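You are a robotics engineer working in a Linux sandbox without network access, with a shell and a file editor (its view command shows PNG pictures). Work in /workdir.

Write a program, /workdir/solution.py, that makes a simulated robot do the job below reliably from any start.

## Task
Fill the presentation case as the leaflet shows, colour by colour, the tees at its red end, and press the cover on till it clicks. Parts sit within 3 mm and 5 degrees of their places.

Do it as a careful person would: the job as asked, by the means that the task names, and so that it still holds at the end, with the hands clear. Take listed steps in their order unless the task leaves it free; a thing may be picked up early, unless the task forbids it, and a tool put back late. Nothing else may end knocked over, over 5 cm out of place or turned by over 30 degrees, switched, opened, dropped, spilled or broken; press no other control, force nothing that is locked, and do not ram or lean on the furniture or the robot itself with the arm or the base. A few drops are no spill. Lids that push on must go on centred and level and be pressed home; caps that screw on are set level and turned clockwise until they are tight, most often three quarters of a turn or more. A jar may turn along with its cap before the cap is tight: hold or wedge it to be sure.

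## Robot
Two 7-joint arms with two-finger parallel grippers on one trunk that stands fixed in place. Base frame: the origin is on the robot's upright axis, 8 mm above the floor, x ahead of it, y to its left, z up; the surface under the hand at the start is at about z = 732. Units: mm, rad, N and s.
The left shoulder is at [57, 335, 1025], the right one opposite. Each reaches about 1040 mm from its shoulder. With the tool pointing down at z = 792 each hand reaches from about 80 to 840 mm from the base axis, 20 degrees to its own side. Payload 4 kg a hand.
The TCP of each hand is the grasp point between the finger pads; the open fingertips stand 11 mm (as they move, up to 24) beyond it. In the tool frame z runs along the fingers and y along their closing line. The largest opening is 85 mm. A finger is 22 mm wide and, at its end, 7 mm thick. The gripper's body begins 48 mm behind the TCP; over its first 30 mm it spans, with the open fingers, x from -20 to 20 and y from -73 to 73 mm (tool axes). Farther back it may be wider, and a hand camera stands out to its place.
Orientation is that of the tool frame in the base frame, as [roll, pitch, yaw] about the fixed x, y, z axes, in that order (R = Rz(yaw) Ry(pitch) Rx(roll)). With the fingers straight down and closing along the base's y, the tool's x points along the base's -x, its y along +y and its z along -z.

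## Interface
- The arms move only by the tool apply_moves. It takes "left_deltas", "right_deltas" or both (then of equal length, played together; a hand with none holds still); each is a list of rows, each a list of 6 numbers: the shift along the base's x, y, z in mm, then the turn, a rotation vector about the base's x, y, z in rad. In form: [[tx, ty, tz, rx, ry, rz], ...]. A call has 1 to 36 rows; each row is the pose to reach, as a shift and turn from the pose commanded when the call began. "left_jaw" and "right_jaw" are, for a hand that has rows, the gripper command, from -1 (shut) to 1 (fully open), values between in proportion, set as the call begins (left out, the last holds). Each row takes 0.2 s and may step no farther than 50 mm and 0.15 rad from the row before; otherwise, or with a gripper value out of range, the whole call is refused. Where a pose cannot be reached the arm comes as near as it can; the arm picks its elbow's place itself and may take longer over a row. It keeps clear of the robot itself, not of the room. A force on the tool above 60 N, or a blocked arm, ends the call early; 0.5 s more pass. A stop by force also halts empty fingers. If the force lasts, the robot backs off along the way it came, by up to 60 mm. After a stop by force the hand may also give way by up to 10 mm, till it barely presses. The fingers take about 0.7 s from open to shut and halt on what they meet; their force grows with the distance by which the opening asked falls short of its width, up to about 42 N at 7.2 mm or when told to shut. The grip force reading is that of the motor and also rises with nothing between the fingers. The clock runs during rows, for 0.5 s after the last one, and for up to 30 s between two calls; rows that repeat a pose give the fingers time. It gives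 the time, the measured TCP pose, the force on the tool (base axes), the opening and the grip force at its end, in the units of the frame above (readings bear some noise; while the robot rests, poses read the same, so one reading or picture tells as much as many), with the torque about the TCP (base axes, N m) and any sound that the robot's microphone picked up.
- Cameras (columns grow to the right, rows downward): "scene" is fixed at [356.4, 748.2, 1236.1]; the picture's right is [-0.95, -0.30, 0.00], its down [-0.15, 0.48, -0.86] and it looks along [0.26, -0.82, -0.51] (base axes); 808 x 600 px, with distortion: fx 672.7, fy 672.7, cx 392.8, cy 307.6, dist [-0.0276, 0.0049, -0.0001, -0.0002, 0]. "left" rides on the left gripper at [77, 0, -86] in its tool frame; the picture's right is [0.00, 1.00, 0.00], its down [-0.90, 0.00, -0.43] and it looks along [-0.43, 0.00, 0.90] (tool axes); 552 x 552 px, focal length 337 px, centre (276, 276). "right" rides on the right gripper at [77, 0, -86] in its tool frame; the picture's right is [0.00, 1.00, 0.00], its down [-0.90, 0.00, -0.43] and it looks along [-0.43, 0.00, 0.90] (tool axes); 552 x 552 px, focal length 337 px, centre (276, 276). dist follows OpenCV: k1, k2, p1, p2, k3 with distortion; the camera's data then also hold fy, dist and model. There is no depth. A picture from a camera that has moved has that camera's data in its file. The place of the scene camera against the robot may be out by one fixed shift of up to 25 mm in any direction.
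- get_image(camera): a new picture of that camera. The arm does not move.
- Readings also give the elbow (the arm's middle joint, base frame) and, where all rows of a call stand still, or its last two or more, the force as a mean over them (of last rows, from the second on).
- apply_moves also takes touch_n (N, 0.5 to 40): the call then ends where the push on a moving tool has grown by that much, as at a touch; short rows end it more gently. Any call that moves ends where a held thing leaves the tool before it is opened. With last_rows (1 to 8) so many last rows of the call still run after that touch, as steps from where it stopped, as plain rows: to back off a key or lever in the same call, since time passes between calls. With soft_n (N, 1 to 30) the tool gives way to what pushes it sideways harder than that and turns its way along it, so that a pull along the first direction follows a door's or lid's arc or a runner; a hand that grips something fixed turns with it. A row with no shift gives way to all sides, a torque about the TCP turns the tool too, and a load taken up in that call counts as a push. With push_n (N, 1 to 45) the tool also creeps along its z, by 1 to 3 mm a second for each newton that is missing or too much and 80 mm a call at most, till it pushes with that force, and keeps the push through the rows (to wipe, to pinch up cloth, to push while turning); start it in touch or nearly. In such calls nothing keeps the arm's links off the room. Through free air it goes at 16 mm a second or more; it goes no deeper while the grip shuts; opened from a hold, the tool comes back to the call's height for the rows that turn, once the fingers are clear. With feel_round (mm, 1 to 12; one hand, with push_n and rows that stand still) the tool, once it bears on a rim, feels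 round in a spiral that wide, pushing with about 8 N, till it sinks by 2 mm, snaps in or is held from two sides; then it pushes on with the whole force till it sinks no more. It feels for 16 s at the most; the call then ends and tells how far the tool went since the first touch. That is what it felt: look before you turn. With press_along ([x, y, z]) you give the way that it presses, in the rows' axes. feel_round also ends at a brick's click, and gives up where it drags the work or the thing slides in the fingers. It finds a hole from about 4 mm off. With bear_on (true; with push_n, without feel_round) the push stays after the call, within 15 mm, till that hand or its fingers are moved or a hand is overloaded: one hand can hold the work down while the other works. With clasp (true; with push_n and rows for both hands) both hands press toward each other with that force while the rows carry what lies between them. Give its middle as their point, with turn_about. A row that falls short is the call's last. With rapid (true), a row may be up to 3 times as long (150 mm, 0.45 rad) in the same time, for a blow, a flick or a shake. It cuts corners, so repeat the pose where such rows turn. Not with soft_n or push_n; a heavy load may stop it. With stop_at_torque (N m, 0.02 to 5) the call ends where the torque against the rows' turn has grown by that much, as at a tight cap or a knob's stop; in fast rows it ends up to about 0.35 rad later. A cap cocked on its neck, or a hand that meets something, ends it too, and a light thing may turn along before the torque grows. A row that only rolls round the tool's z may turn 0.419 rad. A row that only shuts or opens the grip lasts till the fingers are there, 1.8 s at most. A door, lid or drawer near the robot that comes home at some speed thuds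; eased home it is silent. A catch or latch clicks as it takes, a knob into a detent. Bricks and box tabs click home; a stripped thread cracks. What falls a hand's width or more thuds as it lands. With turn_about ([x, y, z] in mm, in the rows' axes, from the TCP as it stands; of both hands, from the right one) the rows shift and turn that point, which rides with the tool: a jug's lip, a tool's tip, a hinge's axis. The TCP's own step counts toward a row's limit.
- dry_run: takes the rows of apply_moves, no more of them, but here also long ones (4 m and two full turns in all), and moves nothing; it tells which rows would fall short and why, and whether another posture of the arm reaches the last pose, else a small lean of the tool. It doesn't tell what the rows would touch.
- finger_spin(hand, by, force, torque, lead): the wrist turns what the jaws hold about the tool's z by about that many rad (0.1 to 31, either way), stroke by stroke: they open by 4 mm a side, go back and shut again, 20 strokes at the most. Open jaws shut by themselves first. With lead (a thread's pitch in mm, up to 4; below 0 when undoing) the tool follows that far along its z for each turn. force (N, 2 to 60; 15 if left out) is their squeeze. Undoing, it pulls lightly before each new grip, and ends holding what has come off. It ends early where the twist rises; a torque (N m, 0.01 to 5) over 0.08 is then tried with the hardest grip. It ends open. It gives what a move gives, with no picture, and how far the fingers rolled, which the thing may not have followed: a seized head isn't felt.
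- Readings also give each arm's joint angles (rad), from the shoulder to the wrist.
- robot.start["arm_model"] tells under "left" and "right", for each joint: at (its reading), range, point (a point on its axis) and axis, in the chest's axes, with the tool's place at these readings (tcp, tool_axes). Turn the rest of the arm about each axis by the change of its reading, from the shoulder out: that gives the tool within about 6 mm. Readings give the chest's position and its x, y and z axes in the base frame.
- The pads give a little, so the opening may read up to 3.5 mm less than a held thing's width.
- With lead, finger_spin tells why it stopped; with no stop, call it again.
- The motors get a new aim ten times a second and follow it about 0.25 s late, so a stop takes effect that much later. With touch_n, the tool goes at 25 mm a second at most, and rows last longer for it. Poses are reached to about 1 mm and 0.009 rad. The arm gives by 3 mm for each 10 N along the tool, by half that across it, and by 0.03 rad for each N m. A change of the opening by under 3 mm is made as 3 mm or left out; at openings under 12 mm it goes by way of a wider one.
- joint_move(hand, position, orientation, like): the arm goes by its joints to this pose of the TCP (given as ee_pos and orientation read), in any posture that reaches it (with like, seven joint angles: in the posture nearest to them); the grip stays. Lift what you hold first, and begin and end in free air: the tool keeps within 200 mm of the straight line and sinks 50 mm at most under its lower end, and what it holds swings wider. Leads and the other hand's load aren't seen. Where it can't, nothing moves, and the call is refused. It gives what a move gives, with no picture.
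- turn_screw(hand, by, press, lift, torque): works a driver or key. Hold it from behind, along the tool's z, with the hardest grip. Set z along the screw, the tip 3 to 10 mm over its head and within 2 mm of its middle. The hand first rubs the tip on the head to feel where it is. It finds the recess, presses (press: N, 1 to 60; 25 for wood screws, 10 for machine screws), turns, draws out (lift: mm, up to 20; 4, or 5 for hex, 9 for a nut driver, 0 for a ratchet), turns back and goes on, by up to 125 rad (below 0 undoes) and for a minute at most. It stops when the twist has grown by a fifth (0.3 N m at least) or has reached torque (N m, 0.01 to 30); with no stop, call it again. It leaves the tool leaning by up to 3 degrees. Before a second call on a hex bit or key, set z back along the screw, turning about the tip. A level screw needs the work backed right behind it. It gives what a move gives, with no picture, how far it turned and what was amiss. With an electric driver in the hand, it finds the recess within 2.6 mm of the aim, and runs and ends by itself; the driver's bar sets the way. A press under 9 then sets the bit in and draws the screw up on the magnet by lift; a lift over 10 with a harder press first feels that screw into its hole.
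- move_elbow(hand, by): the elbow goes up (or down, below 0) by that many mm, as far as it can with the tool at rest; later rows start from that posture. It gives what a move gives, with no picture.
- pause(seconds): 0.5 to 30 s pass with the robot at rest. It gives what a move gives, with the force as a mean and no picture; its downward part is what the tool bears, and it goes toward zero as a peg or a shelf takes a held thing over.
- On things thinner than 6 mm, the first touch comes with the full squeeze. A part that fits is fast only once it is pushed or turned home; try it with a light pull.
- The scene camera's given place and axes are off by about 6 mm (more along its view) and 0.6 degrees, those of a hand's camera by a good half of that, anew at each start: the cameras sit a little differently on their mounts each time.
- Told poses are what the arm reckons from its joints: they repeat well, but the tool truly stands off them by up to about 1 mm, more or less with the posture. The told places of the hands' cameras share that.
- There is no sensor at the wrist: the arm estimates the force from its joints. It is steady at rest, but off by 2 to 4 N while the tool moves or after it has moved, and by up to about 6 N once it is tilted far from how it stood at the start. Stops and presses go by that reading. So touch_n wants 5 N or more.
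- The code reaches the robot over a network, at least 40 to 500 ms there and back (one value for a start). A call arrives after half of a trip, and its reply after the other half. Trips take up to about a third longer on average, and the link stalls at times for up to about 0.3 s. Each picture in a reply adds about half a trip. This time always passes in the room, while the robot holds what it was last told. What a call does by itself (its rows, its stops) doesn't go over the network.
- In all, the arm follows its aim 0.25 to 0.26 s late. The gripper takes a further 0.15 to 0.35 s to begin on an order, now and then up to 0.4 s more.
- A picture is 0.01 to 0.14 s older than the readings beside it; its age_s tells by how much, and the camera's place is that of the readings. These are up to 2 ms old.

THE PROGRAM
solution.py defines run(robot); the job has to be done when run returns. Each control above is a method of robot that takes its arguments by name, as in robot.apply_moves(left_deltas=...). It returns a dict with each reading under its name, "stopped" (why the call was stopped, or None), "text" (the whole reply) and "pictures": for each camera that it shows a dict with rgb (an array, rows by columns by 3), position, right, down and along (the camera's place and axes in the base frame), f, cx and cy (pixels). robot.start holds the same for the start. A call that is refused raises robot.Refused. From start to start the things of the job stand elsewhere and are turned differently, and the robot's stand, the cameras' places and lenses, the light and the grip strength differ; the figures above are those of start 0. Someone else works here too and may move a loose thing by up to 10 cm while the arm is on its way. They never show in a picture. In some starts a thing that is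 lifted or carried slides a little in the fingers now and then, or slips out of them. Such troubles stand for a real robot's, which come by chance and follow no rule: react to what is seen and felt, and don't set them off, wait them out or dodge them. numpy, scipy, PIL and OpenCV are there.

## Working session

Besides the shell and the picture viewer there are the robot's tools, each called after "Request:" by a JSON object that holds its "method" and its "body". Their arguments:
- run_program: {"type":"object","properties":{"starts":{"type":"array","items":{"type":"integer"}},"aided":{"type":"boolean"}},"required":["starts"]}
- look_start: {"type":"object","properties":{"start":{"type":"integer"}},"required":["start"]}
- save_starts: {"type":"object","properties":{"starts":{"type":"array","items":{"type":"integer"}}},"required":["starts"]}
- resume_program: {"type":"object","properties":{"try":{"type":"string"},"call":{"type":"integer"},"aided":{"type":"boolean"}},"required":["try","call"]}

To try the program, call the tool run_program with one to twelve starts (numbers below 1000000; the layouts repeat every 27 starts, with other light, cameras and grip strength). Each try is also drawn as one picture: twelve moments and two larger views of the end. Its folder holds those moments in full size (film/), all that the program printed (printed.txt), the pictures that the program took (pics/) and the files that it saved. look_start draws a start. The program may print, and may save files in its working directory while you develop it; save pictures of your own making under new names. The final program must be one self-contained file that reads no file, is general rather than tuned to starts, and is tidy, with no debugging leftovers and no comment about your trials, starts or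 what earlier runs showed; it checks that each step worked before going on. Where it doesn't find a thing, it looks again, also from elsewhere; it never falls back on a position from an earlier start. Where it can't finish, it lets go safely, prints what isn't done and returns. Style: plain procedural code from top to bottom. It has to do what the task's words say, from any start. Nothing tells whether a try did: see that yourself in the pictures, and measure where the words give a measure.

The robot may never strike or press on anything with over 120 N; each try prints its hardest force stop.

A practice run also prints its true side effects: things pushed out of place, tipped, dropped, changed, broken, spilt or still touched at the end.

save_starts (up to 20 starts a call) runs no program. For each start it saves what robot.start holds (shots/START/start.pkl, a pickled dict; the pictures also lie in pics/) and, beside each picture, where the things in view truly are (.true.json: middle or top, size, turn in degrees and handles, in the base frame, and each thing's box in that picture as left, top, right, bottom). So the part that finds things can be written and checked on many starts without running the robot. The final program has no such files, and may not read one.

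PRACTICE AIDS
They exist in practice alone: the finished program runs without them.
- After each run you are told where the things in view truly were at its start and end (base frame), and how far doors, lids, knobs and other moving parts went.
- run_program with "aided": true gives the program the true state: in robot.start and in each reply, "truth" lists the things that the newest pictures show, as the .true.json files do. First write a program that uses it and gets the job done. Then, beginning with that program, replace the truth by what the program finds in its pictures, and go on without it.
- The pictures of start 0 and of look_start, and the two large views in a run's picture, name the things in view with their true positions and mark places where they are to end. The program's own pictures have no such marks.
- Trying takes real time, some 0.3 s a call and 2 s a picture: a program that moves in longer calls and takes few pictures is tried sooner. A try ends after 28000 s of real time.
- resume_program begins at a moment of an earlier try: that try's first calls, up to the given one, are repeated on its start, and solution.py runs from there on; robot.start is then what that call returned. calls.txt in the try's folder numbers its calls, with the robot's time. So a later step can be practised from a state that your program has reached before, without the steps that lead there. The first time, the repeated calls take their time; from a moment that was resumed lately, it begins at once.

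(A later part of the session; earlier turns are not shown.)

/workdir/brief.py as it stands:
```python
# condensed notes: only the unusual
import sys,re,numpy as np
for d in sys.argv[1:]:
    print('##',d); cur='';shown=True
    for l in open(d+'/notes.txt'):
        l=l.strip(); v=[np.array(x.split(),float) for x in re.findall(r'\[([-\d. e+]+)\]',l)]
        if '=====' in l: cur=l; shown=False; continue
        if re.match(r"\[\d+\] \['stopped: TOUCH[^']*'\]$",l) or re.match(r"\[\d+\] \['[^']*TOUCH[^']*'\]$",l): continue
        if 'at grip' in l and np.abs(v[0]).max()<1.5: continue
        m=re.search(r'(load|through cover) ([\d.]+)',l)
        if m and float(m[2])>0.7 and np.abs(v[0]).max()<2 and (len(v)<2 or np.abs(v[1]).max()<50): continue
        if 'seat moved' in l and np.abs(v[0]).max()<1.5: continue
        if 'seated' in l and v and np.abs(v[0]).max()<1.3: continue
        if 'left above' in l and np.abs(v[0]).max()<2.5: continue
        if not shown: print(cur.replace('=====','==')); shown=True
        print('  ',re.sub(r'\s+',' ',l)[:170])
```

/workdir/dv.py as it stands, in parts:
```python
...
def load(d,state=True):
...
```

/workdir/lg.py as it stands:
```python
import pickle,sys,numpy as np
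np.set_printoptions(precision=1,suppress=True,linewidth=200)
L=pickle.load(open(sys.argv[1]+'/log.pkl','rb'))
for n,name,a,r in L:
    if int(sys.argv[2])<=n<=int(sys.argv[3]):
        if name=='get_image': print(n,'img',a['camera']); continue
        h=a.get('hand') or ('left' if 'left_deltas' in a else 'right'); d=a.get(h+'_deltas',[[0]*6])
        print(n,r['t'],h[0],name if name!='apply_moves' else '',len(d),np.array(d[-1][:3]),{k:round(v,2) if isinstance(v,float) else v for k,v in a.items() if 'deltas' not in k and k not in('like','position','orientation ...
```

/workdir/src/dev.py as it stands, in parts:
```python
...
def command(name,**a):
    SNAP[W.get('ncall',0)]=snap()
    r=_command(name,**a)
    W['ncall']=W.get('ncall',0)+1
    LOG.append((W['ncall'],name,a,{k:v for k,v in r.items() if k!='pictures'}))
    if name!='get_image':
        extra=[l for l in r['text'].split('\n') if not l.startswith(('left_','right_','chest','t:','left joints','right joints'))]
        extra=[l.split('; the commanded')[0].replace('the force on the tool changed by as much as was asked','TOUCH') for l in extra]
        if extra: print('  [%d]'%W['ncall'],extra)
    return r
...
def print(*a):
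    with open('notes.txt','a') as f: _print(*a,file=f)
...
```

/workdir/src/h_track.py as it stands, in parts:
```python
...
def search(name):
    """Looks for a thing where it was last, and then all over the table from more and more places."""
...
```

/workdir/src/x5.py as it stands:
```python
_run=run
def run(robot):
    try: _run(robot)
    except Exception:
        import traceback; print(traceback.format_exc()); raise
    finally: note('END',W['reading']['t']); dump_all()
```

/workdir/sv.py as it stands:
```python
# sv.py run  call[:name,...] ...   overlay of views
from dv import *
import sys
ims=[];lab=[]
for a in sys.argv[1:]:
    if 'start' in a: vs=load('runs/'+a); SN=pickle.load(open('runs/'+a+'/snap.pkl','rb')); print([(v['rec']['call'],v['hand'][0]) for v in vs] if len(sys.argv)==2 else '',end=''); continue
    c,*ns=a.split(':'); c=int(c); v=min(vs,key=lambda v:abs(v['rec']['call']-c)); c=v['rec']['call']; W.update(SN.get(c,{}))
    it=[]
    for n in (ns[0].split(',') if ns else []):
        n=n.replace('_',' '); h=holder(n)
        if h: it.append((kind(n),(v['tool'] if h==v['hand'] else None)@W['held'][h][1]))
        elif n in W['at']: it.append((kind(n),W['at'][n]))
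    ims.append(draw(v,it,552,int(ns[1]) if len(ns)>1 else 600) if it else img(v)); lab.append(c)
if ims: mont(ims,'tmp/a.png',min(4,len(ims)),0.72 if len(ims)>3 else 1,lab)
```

```bash
cd /workdir; python3 brief.py runs/018* | grep -v "handover.* 0.[89]\|heard: snap" | cut -c1-130 | head -150
```

```text
## runs/018_start1
26 == insert 46.5
   35 seat moved [-1.31 -1.82 0. ]
189 == blue tee 369.7
216 == red tee 432.8
   238 load 0.9 [-0.65 0.51 0. ] [ -0.39 -50.53 -0.03]
246 == cover 500.8
   261 left above [-0.96 0.24 3.67] [ 1.3 0.8 -1.2]
   262 pressed [-1.21 -0.29 2.47] {'snap'}
   The case is filled and its cover has clicked home.
   265 END 544.6
## runs/018_start13
158 == pink tee 367.2
   167 load 0.63 [0.26 0.24 0. ] [ 0.91 -6.44 -0.16]
187 == blue tee 442.0
212 == red tee 506.6
242 == cover 590.7
   258 pressed [0.26 0.2 0.81] {'snap'}
   The case is filled and its cover has clicked home.
   261 END 644.3
## runs/018_start16
189 == blue tee 371.6
   [206] ['stops so far: 1, the hardest at 64 N', 'stopped in row 7 (left hand): the force on the tool passed its limit at 64 N (t
   [207] ['stops so far: 1, the hardest at 64 N']
   [208] ['stops so far: 2, the hardest at 82 N', 'stopped in row 5 (right hand): the force on the tool passed its limit at 82 N (
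   [209] ['stops so far: 3, the hardest at 82 N', 'stopped in row 4 (right hand): the force on the tool passed its limit at 76 N (
   [210] ['stops so far: 3, the hardest at 82 N']
   [211] ['stops so far: 3, the hardest at 82 N']
   [212] ['stops so far: 3, the hardest at 82 N']
   [214] ['stops so far: 3, the hardest at 82 N']
   [215] ['stops so far: 3, the hardest at 82 N', 'stopped in row 18 (right hand): TOUCH']
   [216] ['stops so far: 3, the hardest at 82 N']
   [217] ['stops so far: 3, the hardest at 82 N']
   [218] ['stops so far: 3, the hardest at 82 N']
219 == red tee 451.8
   [220] ['stops so far: 3, the hardest at 82 N']
   [222] ['stops so far: 3, the hardest at 82 N']
   [223] ['stops so far: 3, the hardest at 82 N', 'stopped in row 17 (right hand): TOUCH']
   [224] ['stops so far: 3, the hardest at 82 N']
   [225] ['stops so far: 3, the hardest at 82 N']
   [226] ['stops so far: 3, the hardest at 82 N']
   [227] ['stops so far: 3, the hardest at 82 N']
   [228] ['stops so far: 3, the hardest at 82 N', 'stopped in row 15 (right hand): TOUCH']
   [229] ['stops so far: 3, the hardest at 82 N']
   [230] ['stops so far: 3, the hardest at 82 N']
   [231] ['stops so far: 3, the hardest at 82 N']
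   [233] ['stops so far: 3, the hardest at 82 N']
   [234] ['stops so far: 3, the hardest at 82 N', 'stopped in row 16 (right hand): TOUCH']
   [235] ['stops so far: 3, the hardest at 82 N']
   [236] ['stops so far: 3, the hardest at 82 N']
   [237] ['stops so far: 3, the hardest at 82 N']
   [238] ['stops so far: 3, the hardest at 82 N']
   [239] ['stops so far: 3, the hardest at 82 N']
   [240] ['stops so far: 3, the hardest at 82 N']
   241 handover [735. 15. 816.8] 1.0 [ 1.05 -0.1 -0.29] [-0. -0.05 -0. ]
   [242] ['stops so far: 3, the hardest at 82 N']
   [243] ['stops so far: 3, the hardest at 82 N']
   [244] ['stops so far: 3, the hardest at 82 N']
   [245] ['stops so far: 3, the hardest at 82 N']
   [246] ['stops so far: 3, the hardest at 82 N']
   [247] ['stops so far: 3, the hardest at 82 N']
   [248] ['stops so far: 3, the hardest at 82 N']
   [249] ['stops so far: 3, the hardest at 82 N']
   [250] ['stops so far: 3, the hardest at 82 N']
   [252] ['stops so far: 3, the hardest at 82 N']
   [253] ['stops so far: 3, the hardest at 82 N', 'stopped in row 19 (left hand): TOUCH']
   [254] ['stops so far: 3, the hardest at 82 N']
   [255] ['stops so far: 3, the hardest at 82 N']
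   [256] ['stops so far: 3, the hardest at 82 N']
   [258] ['stops so far: 3, the hardest at 82 N']
259 == cover 546.7
   [260] ['stops so far: 3, the hardest at 82 N']
   [261] ['stops so far: 3, the hardest at 82 N']
   [263] ['stops so far: 3, the hardest at 82 N']
   [264] ['stops so far: 3, the hardest at 82 N']
   [265] ['stops so far: 3, the hardest at 82 N']
   [266] ['stops so far: 3, the hardest at 82 N']
   [267] ['stops so far: 3, the hardest at 82 N']
   [269] ['stops so far: 3, the hardest at 82 N']
   [270] ['stops so far: 3, the hardest at 82 N']
   [271] ['stops so far: 3, the hardest at 82 N']
   [272] ['stops so far: 3, the hardest at 82 N']
   [273] ['stops so far: 3, the hardest at 82 N']
   [274] ['stops so far: 3, the hardest at 82 N', 'stopped in row 7 (right hand): TOUCH']
   275 pressed [-0.24 0.22 0.65] {'snap'}
   [276] ['stops so far: 3, the hardest at 82 N']
   [277] ['stops so far: 3, the hardest at 82 N']
   The case is filled and its cover has clicked home.
   [278] ['stops so far: 3, the hardest at 82 N']
   278 END 593.0
## runs/018_start17
158 == pink tee 319.4
   167 seat moved [-0.28 1.8 0.63]
188 == blue tee 389.8
   [203] ['stops so far: 1, the hardest at 60 N', 'stopped in row 7 (right hand): the force on the tool passed its limit at 60 N (
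   [204] ['stops so far: 1, the hardest at 60 N']
   [205] ['stops so far: 1, the hardest at 60 N']
   [206] ['stops so far: 1, the hardest at 60 N']
   [207] ['stops so far: 1, the hardest at 60 N']
   [208] ['stops so far: 1, the hardest at 60 N']
   [210] ['stops so far: 1, the hardest at 60 N']
   [211] ['stops so far: 1, the hardest at 60 N']
   [212] ['stops so far: 1, the hardest at 60 N']
   [213] ['stops so far: 1, the hardest at 60 N']
   [214] ['stops so far: 1, the hardest at 60 N']
   [215] ['stops so far: 1, the hardest at 60 N']
   [216] ['stops so far: 1, the hardest at 60 N']
   [217] ['stops so far: 1, the hardest at 60 N']
   218 load 0.97 [-1.52 0.6 0. ] [ -2.77 -54.32 1.07]
   218 seat moved [ 1.05 -1.5 -0.05]
   [219] ['stops so far: 1, the hardest at 60 N']
   [220] ['stops so far: 1, the hardest at 60 N', 'stopped in row 20 (left hand): TOUCH']
   [221] ['stops so far: 1, the hardest at 60 N']
   [222] ['stops so far: 1, the hardest at 60 N']
   [223] ['stops so far: 1, the hardest at 60 N']
224 == red tee 480.5
   [225] ['stops so far: 1, the hardest at 60 N']
   [226] ['stops so far: 1, the hardest at 60 N']
   [228] ['stops so far: 1, the hardest at 60 N']
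   [229] ['stops so far: 1, the hardest at 60 N', 'stopped in row 17 (right hand): TOUCH']
   [230] ['stops so far: 1, the hardest at 60 N']
   [231] ['stops so far: 1, the hardest at 60 N']
   [232] ['stops so far: 1, the hardest at 60 N']
   [233] ['stops so far: 1, the hardest at 60 N']
   Trying again: the fingers missed the red tee
   [235] ['stops so far: 1, the hardest at 60 N']
   [237] ['stops so far: 1, the hardest at 60 N']
   [238] ['stops so far: 1, the hardest at 60 N']
   [239] ['stops so far: 1, the hardest at 60 N']
   [240] ['stops so far: 1, the hardest at 60 N']
   [241] ['stops so far: 1, the hardest at 60 N']
   [242] ['stops so far: 1, the hardest at 60 N']
   [243] ['stops so far: 1, the hardest at 60 N']
   [244] ['stops so far: 1, the hardest at 60 N']
   [246] ['stops so far: 1, the hardest at 60 N']
   [247] ['stops so far: 1, the hardest at 60 N']
   [248] ['stops so far: 1, the hardest at 60 N']
   [249] ['stops so far: 1, the hardest at 60 N']
   [250] ['stops so far: 1, the hardest at 60 N']
   [251] ['stops so far: 1, the hardest at 60 N']
   [252] ['stops so far: 1, the hardest at 60 N']
   [253] ['stops so far: 1, the hardest at 60 N']
   254 load 0.9 [0.16 0.14 0. ] [ -0.29 -79.37 -0.04]
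   [255] ['stops so far: 1, the hardest at 60 N']
   [256] ['stops so far: 1, the hardest at 60 N', 'stopped in row 18 (left hand): TOUCH']
   [257] ['stops so far: 1, the hardest at 60 N']
   [258] ['stops so far: 1, the hardest at 60 N']
   [259] ['stops so far: 1, the hardest at 60 N']
   [261] ['stops so far: 1, the hardest at 60 N']
262 == cover 568.1
```

```bash
cd /workdir && sed -i "s/('left_','right_','chest',/('stops so far','left_','right_','chest',/" src/dev.py && python3 - <<'E'
s=open('brief.py').read()
s=s.replace("l=l.strip();","l=re.sub(r\"'stops so far[^']*',? ?\",'',l.strip());")
s=s.replace("        if 'at grip'","        if l.endswith('[]') or re.search(r'handover.* (0\\.[89]\\d*|1\\.0) \\[|heard: snap|^The case is f',l): continue\n        if 'pressed' in l and 'snap' in l and np.abs(v[0]).max()<2: continue\n        if 'at grip'")
s=s.replace("float(m[2])>0.7","float(m[2])>0.6").replace("max()<50","max()<70").replace("'seat moved' in l and np.abs(v[0]).max()<1.5","'seat moved' in l and np.abs(v[0]).max()<2").replace("[:170]","[:130]")
open('brief.py','w').write(s)
E
python3 brief.py runs/018_start{2,22,3,4}; python3 lg.py runs/018_start16 199 210 | cut -c1-130;  python3 lg.py runs/018_start17 201 208 | cut -c1-130
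```

```text
## runs/018_start2
28 == insert 68.4
   47 seated insert [-1.34 0.4 0.1 ]
190 == blue tee 431.7
   201 handover [465. 255. 817.44] 0.0 [0. 0. 0.] [0. 0. 0.]
   209 handover [465. 255. 817.44] 0.0 [0. 0. 0.] [0. 0. 0.]
   [216] ['stopped in row 4 (right hand): the force on the tool passed its limit at 76 N (the readings are from after the stop) (hand
   [218] ['heard: thud', 'stopped (left hand): the force on the tool passed its limit at 62 N (the readings are from after the stop) 
   Trying again: the blue tee has left the fingers
299 == cover 721.4
   Trying again: the cover is not where it was
   316 left above [-0.35 -0.24 2.98] [-2.1 -1.6 -1.2]
   322 END 784.4
## runs/018_start22
60 == repairer 106.2
   70 left above [ 0.81 -0.49 2.7 ] [-0.7 -0.4 2. ]
244 == cover 490.0
   261 pressed [ 2.31 0.8 -0.56] {'snap'}
   264 END 541.1
## runs/018_start3
159 == pink tee 302.3
   168 load 0.55 [0.01 0.37 0. ] [0.75 0.39 0.03]
188 == blue tee 365.5
   Giving up: the blue tee could not be put in its place
   Not in place: blue tee, red tee, cover
   441 END 925.2
## runs/018_start4
158 == pink tee 297.3
   167 load 0.6 [-0.47 -0. 0. ] [ 4.26 -9.05 0.06]
187 == blue tee 358.7
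   [207] ['right hand out of reach, approached as far as the arm can: row 4 (row 4: joint 6, 7 at its end (1 is at the shoulder); sho
218 == red tee 445.2
   [238] ['stopped in row 2 (right hand): the held thing left the tool']
   Trying again: the red tee has left the fingers
276 == cover 600.3
   291 left above [ 0.59 -1.61 2.56] [-1.1 -2.1 -1.6]
   295 END 645.1
199 404.7 r  12 [-15.9 344.  -73.3] {'right_jaw': 0.06} [384.8, -155.4, 938.9] F [-0.5, 2.5, -1.4] w 45.1 0.0 
200 406.4 r  5 [ -4.4  11.2 -53.4] {} [380.4, -144.9, 885.1] F [0.8, 1.0, 0.4] w 45.1 0.0 
201 img right
202 408.0 r  4 [ -1.9   6.2 -11.9] {'right_jaw': -0.47} [379.1, -138.7, 873.6] F [0.5, 2.8, 0.7] w 22.5 0.0 
203 410.2 r  8 [ -2.    3.4 -20. ] {'touch_n': 8.0} [375.9, -135.5, 853.1] F [-1.2, 3.5, 1.3] w 22.5 0.1 
204 412.1 r  4 [0. 0. 0.] {'right_jaw': -1.0} [376.6, -135.2, 853.3] F [-0.1, 2.6, 1.1] w 11.1 48.7 
205 413.9 l  4 [0. 0. 0.] {'left_jaw': -0.49} [361.6, -99.6, 822.9] F [-2.3, 1.4, -0.4] w 22.1 0.0 
206 415.9 l  8 [-17.8  41.   66.4] {} [347.8, -73.1, 845.1] F [-1.2, -1.3, 0.0] w 22.1 0.1 stopped in row 7 (left hand): the force
207 417.3 r  4 [ 1.4 -5.3 29.5] {} [373.8, -122.7, 905.5] F [-0.5, 4.3, -0.5] w 11.1 49.1 
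208 419.0 l  22 [ 19.8 219.  165.9] {} [350.0, -61.5, 909.8] F [0.8, 1.2, -4.1] w 22.1 0.0 stopped in row 5 (right hand): the forc
209 420.3 l  4 [ 0.  0. 92.] {} [349.0, -50.9, 943.9] F [-1.0, 1.7, -4.1] w 22.1 0.0 stopped in row 4 (right hand): the force on t
210 434.6 l joint_move 1 [0 0 0] {'hand': 'left'} [400.2, 500.4, 1011.2] F [-1.1, 0.7, -1.1] w 22.1 0.0 
201 img left
202 430.9 l  8 [ -1.6 -15.7 -34.9] {'left_jaw': -0.48} [418.2, -2.3, 876.9] F [-7.4, 18.1, 47.5] w 29.1 14.9 
203 432.9 l  13 [ -2.5 -10.3 -31.6] {'touch_n': 8.0} [417.8, -8.8, 868.7] F [-2.4, -1.3, 3.4] w 29.1 15.6 stopped in row 7 (right 
204 435.2 l  8 [ 1.3 30.5 74. ] {} [418.9, 23.1, 942.3] F [-0.2, -1.9, 0.1] w 22.5 0.1 
205 439.9 l  15 [-18.9 476.9  76.9] {} [400.7, 499.6, 1019.7] F [-1.4, -1.7, 0.7] w 22.5 0.0 
206 441.7 r  5 [ 5.  42.6 30.7] {} [415.1, -43.6, 835.8] F [-2.3, -2.8, 1.4] w 4.8 37.2 
207 445.2 l  14 [  14.7 -407.2 -142.9] {'left_jaw': 0.06} [414.5, 92.3, 876.6] F [-3.7, -1.8, 1.8] w 45.3 0.1 
208 446.9 l  5 [  0.7 -52.1 -19.3] {} [415.3, 40.2, 856.9] F [-4.6, -3.7, 1.6] w 45.3 0.0 
```

```bash
cd /workdir && grep -h "at grip.*lean 0.[1-9]" runs/018_start{16,17,2,4,13,22,1}/notes.txt | tr '\n' ';'; echo; sed -n '/blue tee/,$p' runs/018_start3/notes.txt | grep -v TOUCH| head -8; python3 lg.py runs/018_start3 197 207 | cut -c1-130; python3 lg.py runs/018_start2 195 218 | cut -c1-120 | grep -v '^20[6-9]\|^21[01]'; python3 sv.py 018_start16 201 018_start17 201 018_start2 193:blue_tee 201 018_start3 201 018_start4 208 018_start17 227:red_tee 018_start4 222:red_tee
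```

```text
  194 at grip left [ 0.03 -0.03  0.55] lean 0.2;  223 at grip right [-0.05  0.14  0.61] lean 0.42;  63 at grip right [-0.14  0.63 -0.35] lean 0.3;  120 at grip left [-0.17  0.28  0.83] lean 0.1;  163 at grip right [0.62 0.24 0.32] lean 0.19;  177 at grip right [-0.39 -0.34  0.45] lean 0.21;  193 at grip right [-0.36 -0.18  0.13] lean 0.55;  229 at grip right [-0.12 -0.13  0.28] lean 0.26;  238 at grip right [0.15 0.47 0.26] lean 0.16;  66 at grip right [-0.17  0.15  0.33] lean 0.1;  195 at grip left [-0.25 -0.37  0.14] lean 0.2;  275 at grip right [-0.78 -0.03  0.09] lean 0.42;  106 at grip left [0.24 0.44 0.32] lean 0.1;  120 at grip left [ 0.26 -0.27 -0.15] lean 0.2;  148 at grip left [-0.17  0.36 -0.47] lean 0.1;  191 at grip right [-0.75 -0.17  0.91] lean 0.3;  107 at grip left [-0.67 -0.    0.85] lean 0.1;  121 at grip left [-0.72 -0.84  1.07] lean 0.1;  178 at grip right [ 0.42 -0.07 -0.22] lean 0.1;  192 at grip right [0.44 0.38 0.33] lean 0.2;  219 at grip right [0.39 0.29 0.98] lean 0.19;  64 at grip right [-0.61 -0.07 -0.32] lean 0.1;  107 at grip left [ 0.41 -0.02  0.08] lean 0.1;  121 at grip left [-0.06  0.29  0.36] lean 0.1;
  188 ===== blue tee 365.5
  192 at grip right [ 0.68 -0.09  0.27] lean 0.0
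  198 handover [365.    60.   815.24] 0.95 [-0.48  0.49  0.82] [ 0.   -0.03  0.  ]
  206 handover [365.    60.   815.24] 0.95 [-0.52  0.31  0.81] [ 0.   -0.03  0.  ]
  214 handover [365.    60.   815.24] 0.96 [-0.44  0.23  0.92] [ 0.   -0.03  0.  ]
  224 handover [365.    60.   815.24] 0.96 [-0.18  0.1   1.  ] [ 0.   -0.01 -0.  ]
  232 handover [365.    60.   815.24] 0.95 [-0.14 -0.14  1.15] [ 0.   -0.01  0.  ]
  242 handover [365.    60.   815.24] 0.95 [-0.09  0.43  0.82] [-0.    0.02 -0.  ]
197 389.2 l  5 [  0.1 -13.1 -53.3] {} [364.8, 86.8, 884.4] F [0.9, -0.3, 1.8] w 45.1 0.1 
198 img left
199 390.8 l  4 [ -0.1  -5.1 -13. ] {'left_jaw': -0.48} [365.3, 81.6, 871.9] F [0.6, -0.9, 0.6] w 22.1 0.0 
200 393.1 l  8 [ -0.7  -3.9 -20.1] {'touch_n': 8.0} [365.3, 76.9, 855.5] F [1.5, -0.1, 2.3] w 22.1 0.1 stopped in row 8 (left hand
201 395.3 l  8 [ 0.2 16.4 78.3] {} [365.1, 93.2, 934.0] F [1.3, -0.3, -0.2] w 22.1 0.0 
202 400.4 l  13 [ 34.9 406.8  76.2] {} [400.7, 500.7, 1009.3] F [0.6, -1.4, -1.0] w 22.1 0.0 
203 402.0 r  5 [8.9 1.9 1.7] {} [374.0, 39.4, 819.4] F [0.2, 0.6, -0.6] w 4.8 34.5 
204 405.3 l  13 [ -49.8 -403.8  -72.1] {'left_jaw': 0.06} [350.7, 95.6, 938.0] F [0.0, -1.2, 1.5] w 45.1 0.0 
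205 406.9 l  5 [  4.9 -11.4 -54.1] {} [355.8, 85.1, 883.7] F [-0.1, 0.6, 1.4] w 45.1 0.2 
206 img left
207 408.5 l  4 [  1.3  -5.6 -12.8] {'left_jaw': -0.48} [357.4, 79.5, 870.6] F [-0.4, 0.2, 0.3] w 22.1 0.1 
195 449.4 l  17 [ -0.2   0.7 -31.5] {'touch_n': 6.0} [739.7, 31.3, 768.7] F [-1.1, 1.5, 1.7] w 16.0 0.1 stopped in row 1
196 452.4 l  4 [0. 0. 0.] {'left_jaw': -1.0} [739.9, 31.0, 768.7] F [-1.0, 0.9, 2.6] w 5.1 36.9 
197 454.7 l  7 [ 0.  0. 26.] {} [739.7, 31.4, 794.4] F [-0.3, 1.5, -1.5] w 5.1 37.3 
198 461.5 l  20 [-274.3  246.2   29.1] {} [465.3, 277.6, 822.4] F [-1.0, -1.4, 0.6] w 5.1 36.2 
199 466.4 r  20 [ 65.1 715.4 -73.2] {'right_jaw': 0.06} [465.3, 215.4, 939.1] F [-0.5, -0.3, 0.2] w 45.2 0.1 
200 468.3 r  5 [  0.   12.7 -53.1] {} [465.8, 228.0, 886.0] F [-1.3, -0.6, 1.5] w 45.2 0.0 
201 img right
202 470.4 r  4 [ -0.5   3.7 -14.6] {'right_jaw': -0.46} [464.7, 231.1, 872.0] F [0.2, -2.2, 2.4] w 23.2 0.1 
203 472.8 r  8 [  0.6   5.3 -20.1] {'touch_n': 8.0} [466.0, 236.3, 858.5] F [-0.3, -0.3, 0.6] w 23.2 0.0 stopped in row 
204 475.3 r  8 [ -0.1 -20.7  77.3] {} [466.3, 215.5, 936.3] F [0.0, -0.3, -0.4] w 23.2 0.0 
205 482.3 r  20 [ -66.3 -715.5   76.1] {} [399.8, -500.6, 1011.5] F [-0.8, 0.0, 1.9] w 23.2 0.1 
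212 497.4 r  4 [0. 0. 0.] {'right_jaw': -1.0} [466.3, 235.3, 855.7] F [-0.7, -6.1, 6.2] w 12.0 39.8 
213 499.5 l  4 [0. 0. 0.] {'left_jaw': -0.48} [465.9, 280.0, 822.0] F [1.4, 5.0, -6.4] w 22.0 0.0 
214 501.9 l  8 [ 0.2 46.2 65.3] {} [460.5, 313.1, 871.6] F [2.7, -19.5, -50.8] w 22.0 0.0 
215 503.5 r  4 [-0.7 -9.3 28.5] {} [460.8, 245.4, 912.3] F [0.4, 23.6, 30.8] w 12.0 39.7 
216 505.2 l  10 [-60.4 189.6 132.7] {} [459.7, 314.3, 912.9] F [1.6, 3.9, -1.8] w 22.0 0.0 stopped in row 4 (right hand)
217 506.9 l  4 [ 0.   0.  89.5] {} [453.7, 319.5, 975.0] F [6.8, 1.4, -59.0] w 22.0 1.0 
218 508.2 l joint_move 1 [0 0 0] {'hand': 'left'} [452.7, 322.5, 978.5] F [-2.4, 3.4, -3.9] w 22.0 0.1 stopped (left han
```

View /workdir/tmp/a.png

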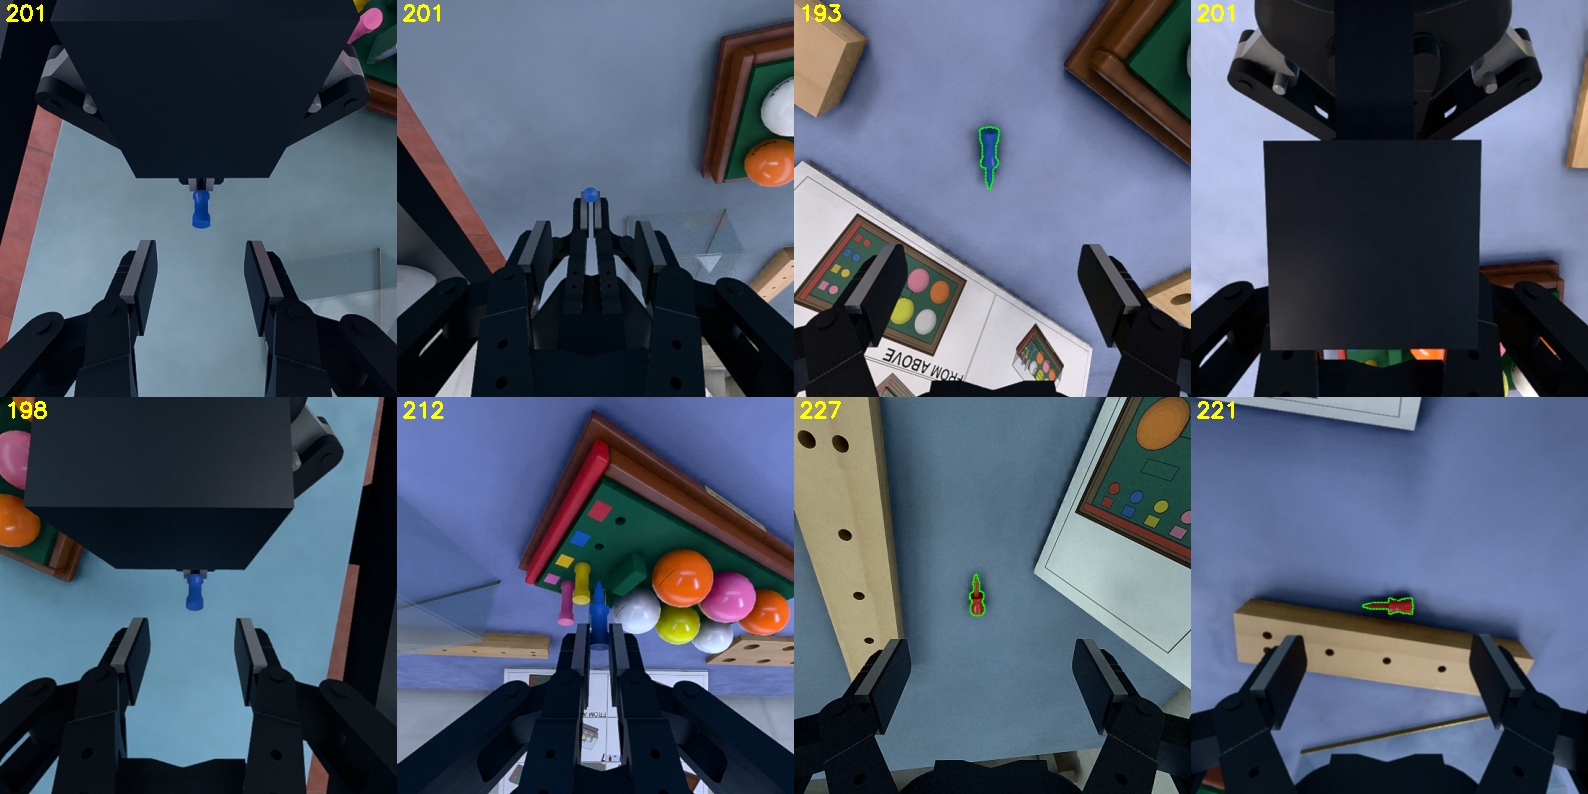

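```bash
cd /workdir && python3 lg.py runs/018_start4 205 210 | cut -c1-120; python3 lg.py runs/018_start4 233 238 | cut -c1-120; python3 lg.py runs/018_start17 229 231 | cut -c1-120; python3 lg.py runs/018_start17 238 240 | cut -c1-120; python3 - <<'E'
import pickle
for n,name,a,r in pickle.load(open('runs/018_start4/log.pkl','rb')):
    if n in (196,206,207,208): print(n,r['right_joint angles'],r['right_orientation'],[l for l in r['text'].split('\n') if 'reach' in l])
E
python3 sl.py runs/018* | grep -v "w [45]\." | head -30; grep -h "=====" runs/018_start13/notes.txt | tr '\n' ' '
```

```text
205 400.7 r  22 [  20.2 -192.7  135. ] {} [368.9, -200.8, 1015.9] F [0.7, 0.6, -1.8] w 22.1 0.2 
206 406.4 r  22 [  24.4 -235.    -0.6] {} [393.5, -435.7, 1014.5] F [0.6, -1.2, 0.7] w 22.1 0.0 
207 407.8 r  7 [  6.5 -64.3   0.8] {} [395.3, -471.2, 1015.7] F [0.4, 0.2, -0.2] w 22.1 0.0 
208 408.7 r  2 [0. 0. 0.] {} [395.4, -470.8, 1015.4] F [0.2, 0.2, -0.1] w 22.1 0.0 
209 428.9 r joint_move 1 [0 0 0] {'hand': 'right'} [400.1, -499.6, 1015.2] F [0.1, -2.0, 0.9] w 22.1 0.1 
210 430.1 r  3 [-0.1 -0.4  0.1] {} [399.6, -500.5, 1015.3] F [0.3, -1.3, 0.9] w 22.1 0.1 
233 487.2 r  17 [  0.1   0.2 -31.2] {'touch_n': 6.0} [624.5, -161.0, 770.4] F [-0.5, -1.1, 2.2] w 15.8 0.0 stopped in ro
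234 489.2 r  4 [0. 0. 0.] {'right_jaw': -1.0} [624.5, -161.1, 770.4] F [0.0, -1.0, 1.7] w 5.3 44.0 
235 491.2 r  7 [ 0.  0. 26.] {} [624.5, -160.6, 796.2] F [-1.4, 0.0, -0.3] w 5.3 44.7 
236 498.3 r  22 [-231.9  186.6   59.3] {} [392.8, 25.9, 855.5] F [1.7, -2.7, -0.7] w 5.3 44.8 
237 499.6 r  4 [-21.9  17.6 -31.4] {} [370.6, 43.5, 824.4] F [-0.5, -1.2, 1.2] w 5.3 0.3 
238 500.4 l  22 [   8.9 -237.2    0. ] {'left_jaw': 0.06} [400.5, 493.3, 1015.6] F [-2.2, 0.7, 1.9] w 50.2 2.1 stopped i
229 496.8 r  17 [ -0.9  -0.1 -31.9] {'touch_n': 6.0} [820.0, -311.9, 777.4] F [-0.8, -2.0, 4.0] w 16.5 0.3 stopped in ro
230 498.9 r  4 [0. 0. 0.] {'right_jaw': -1.0} [820.1, -311.8, 777.4] F [-0.3, -2.1, 3.4] w 0.0 30.6 
231 500.8 r  4 [0. 0. 0.] {'right_jaw': -0.63} [820.1, -311.8, 777.4] F [-0.4, -1.8, 3.3] w 15.9 0.1 
238 514.7 r  17 [  0.2   0.  -30.9] {'touch_n': 6.0} [823.6, -319.9, 775.8] F [-2.3, -0.8, 6.2] w 15.9 0.5 
239 516.6 r  4 [0. 0. 0.] {'right_jaw': -1.0} [823.3, -320.3, 774.7] F [-2.7, -0.5, 6.5] w 4.8 36.8 
240 518.7 r  7 [ 0.  0. 26.] {} [823.3, -320.4, 797.5] F [-1.0, -0.6, 1.5] w 4.8 36.8 
196 [0.761, 0.661, 0.143, 2.402, 0.639, -0.761, 2.971] [-3.142, 0.782, -1.974] []
206 [0.693, 0.66, 1.803, 1.855, 2.424, -1.56, -3.06] [-3.059, 0.07, -1.15] []
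207 [0.389, 1.14, 2.194, 1.794, 2.18, -2.053, -3.061] [-3.131, 0.042, -1.604] ['right hand out of reach, approached as far as the arm can: row 4 (row 4: joint 6, 7 at its end (1 is at the shoulder); short by 7.0 mm and 0.105 rad)']
208 [0.389, 1.14, 2.192, 1.794, 2.18, -2.051, -3.061] [-3.131, 0.044, -1.602] []
018_start1 255 cover true [ 0.8 -1.2 -1.2] est [ 1.1 -0.4 -1.9] tilt 0 w 13.6
018_start16 67 repairer true [-0.8 -0.4  2.9] est [0. 0. 0.] tilt 0 w 6.7
018_start16 213 blue tee true [-0.8 -0.6  2.4] est [ 0.1 -0.2 -0. ] tilt 0 w 11.1
018_start2 141 orange ball 4 true [-0.5 -0.5 -0.3] est [-1.1  0.1  1.8] tilt 25 w 42.4
018_start22 68 repairer true [-0.4  0.5  2.2] est [0. 0. 0.] tilt 0 w 6.8
  26 ===== insert 61.3   59 ===== repairer 131.5   73 ===== yellow ball 2 164.3   88 ===== white ball 1 201.8   102 ===== white ball 3 233.5   116 ===== pink ball 5 266.6   130 ===== orange ball 4 299.0   144 ===== orange ball 6 332.6   158 ===== pink tee 367.2   173 ===== yellow tee 406.6   187 ===== blue tee 442.0   212 ===== red tee 506.6   242 ===== cover 590.7 
```

```bash
cd /workdir && ls && wc -l src/*.py && cat b.sh && cat ed.py && cat x5.py dev.py
```

```text
__pycache__
b.sh
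brief.py
dv.py
ed.py
lg.py
lib0.py
mont.py
pics
resume.txt
runs
shots
sl.py
solution.py
src
start0
sv.py
t1.py
t10.py
t11.py
t2.py
t3.py
t4.py
t5.py
t6.py
t7.py
t8.py
t9.py
tmp
tr.py
  102 src/a_base.py
  181 src/b_arm.py
  132 src/c_shapes.py
  181 src/d_fit.py
   39 src/dev.py
   43 src/e_colour.py
  129 src/f_move.py
  357 src/g_find.py
  133 src/h_track.py
  489 src/i_hold.py
   26 src/j_main.py
   15 src/x0.py
   35 src/x1.py
   19 src/x2.py
   18 src/x3.py
   10 src/x4.py
    6 src/x5.py
   14 src/x6.py
 1929 total
cd /workdir; cat src/[a-p]_*.py src/dev.py src/$1.py > solution.py; python3 -m py_compile solution.py
import glob
def rep(a,b):
    hits=[p for p in glob.glob('/workdir/src/[a-p]_*.py') if a in open(p).read()]
    assert len(hits)==1 and open(hits[0]).read().count(a)==1,(a[:60],hits)
    s=open(hits[0]).read(); open(hits[0],'w').write(s.replace(a,b))
def fun(name,text):
    """replace a whole function"""
    import re
    for p in glob.glob('/workdir/src/[a-p]_*.py'):
        s=open(p).read(); m=re.search(r'^def %s\(.*?(?=\n\n\n|\n*\Z)'%name,s,re.S|re.M)
        if m:
            t=text.strip('\n'); open(p,'w').write(s[:m.start()]+t+s[m.end()+(0 if t else 3):]); return
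    assert 0,namecat: x5.py: No such file or directory
cat: dev.py: No such file or directory
```

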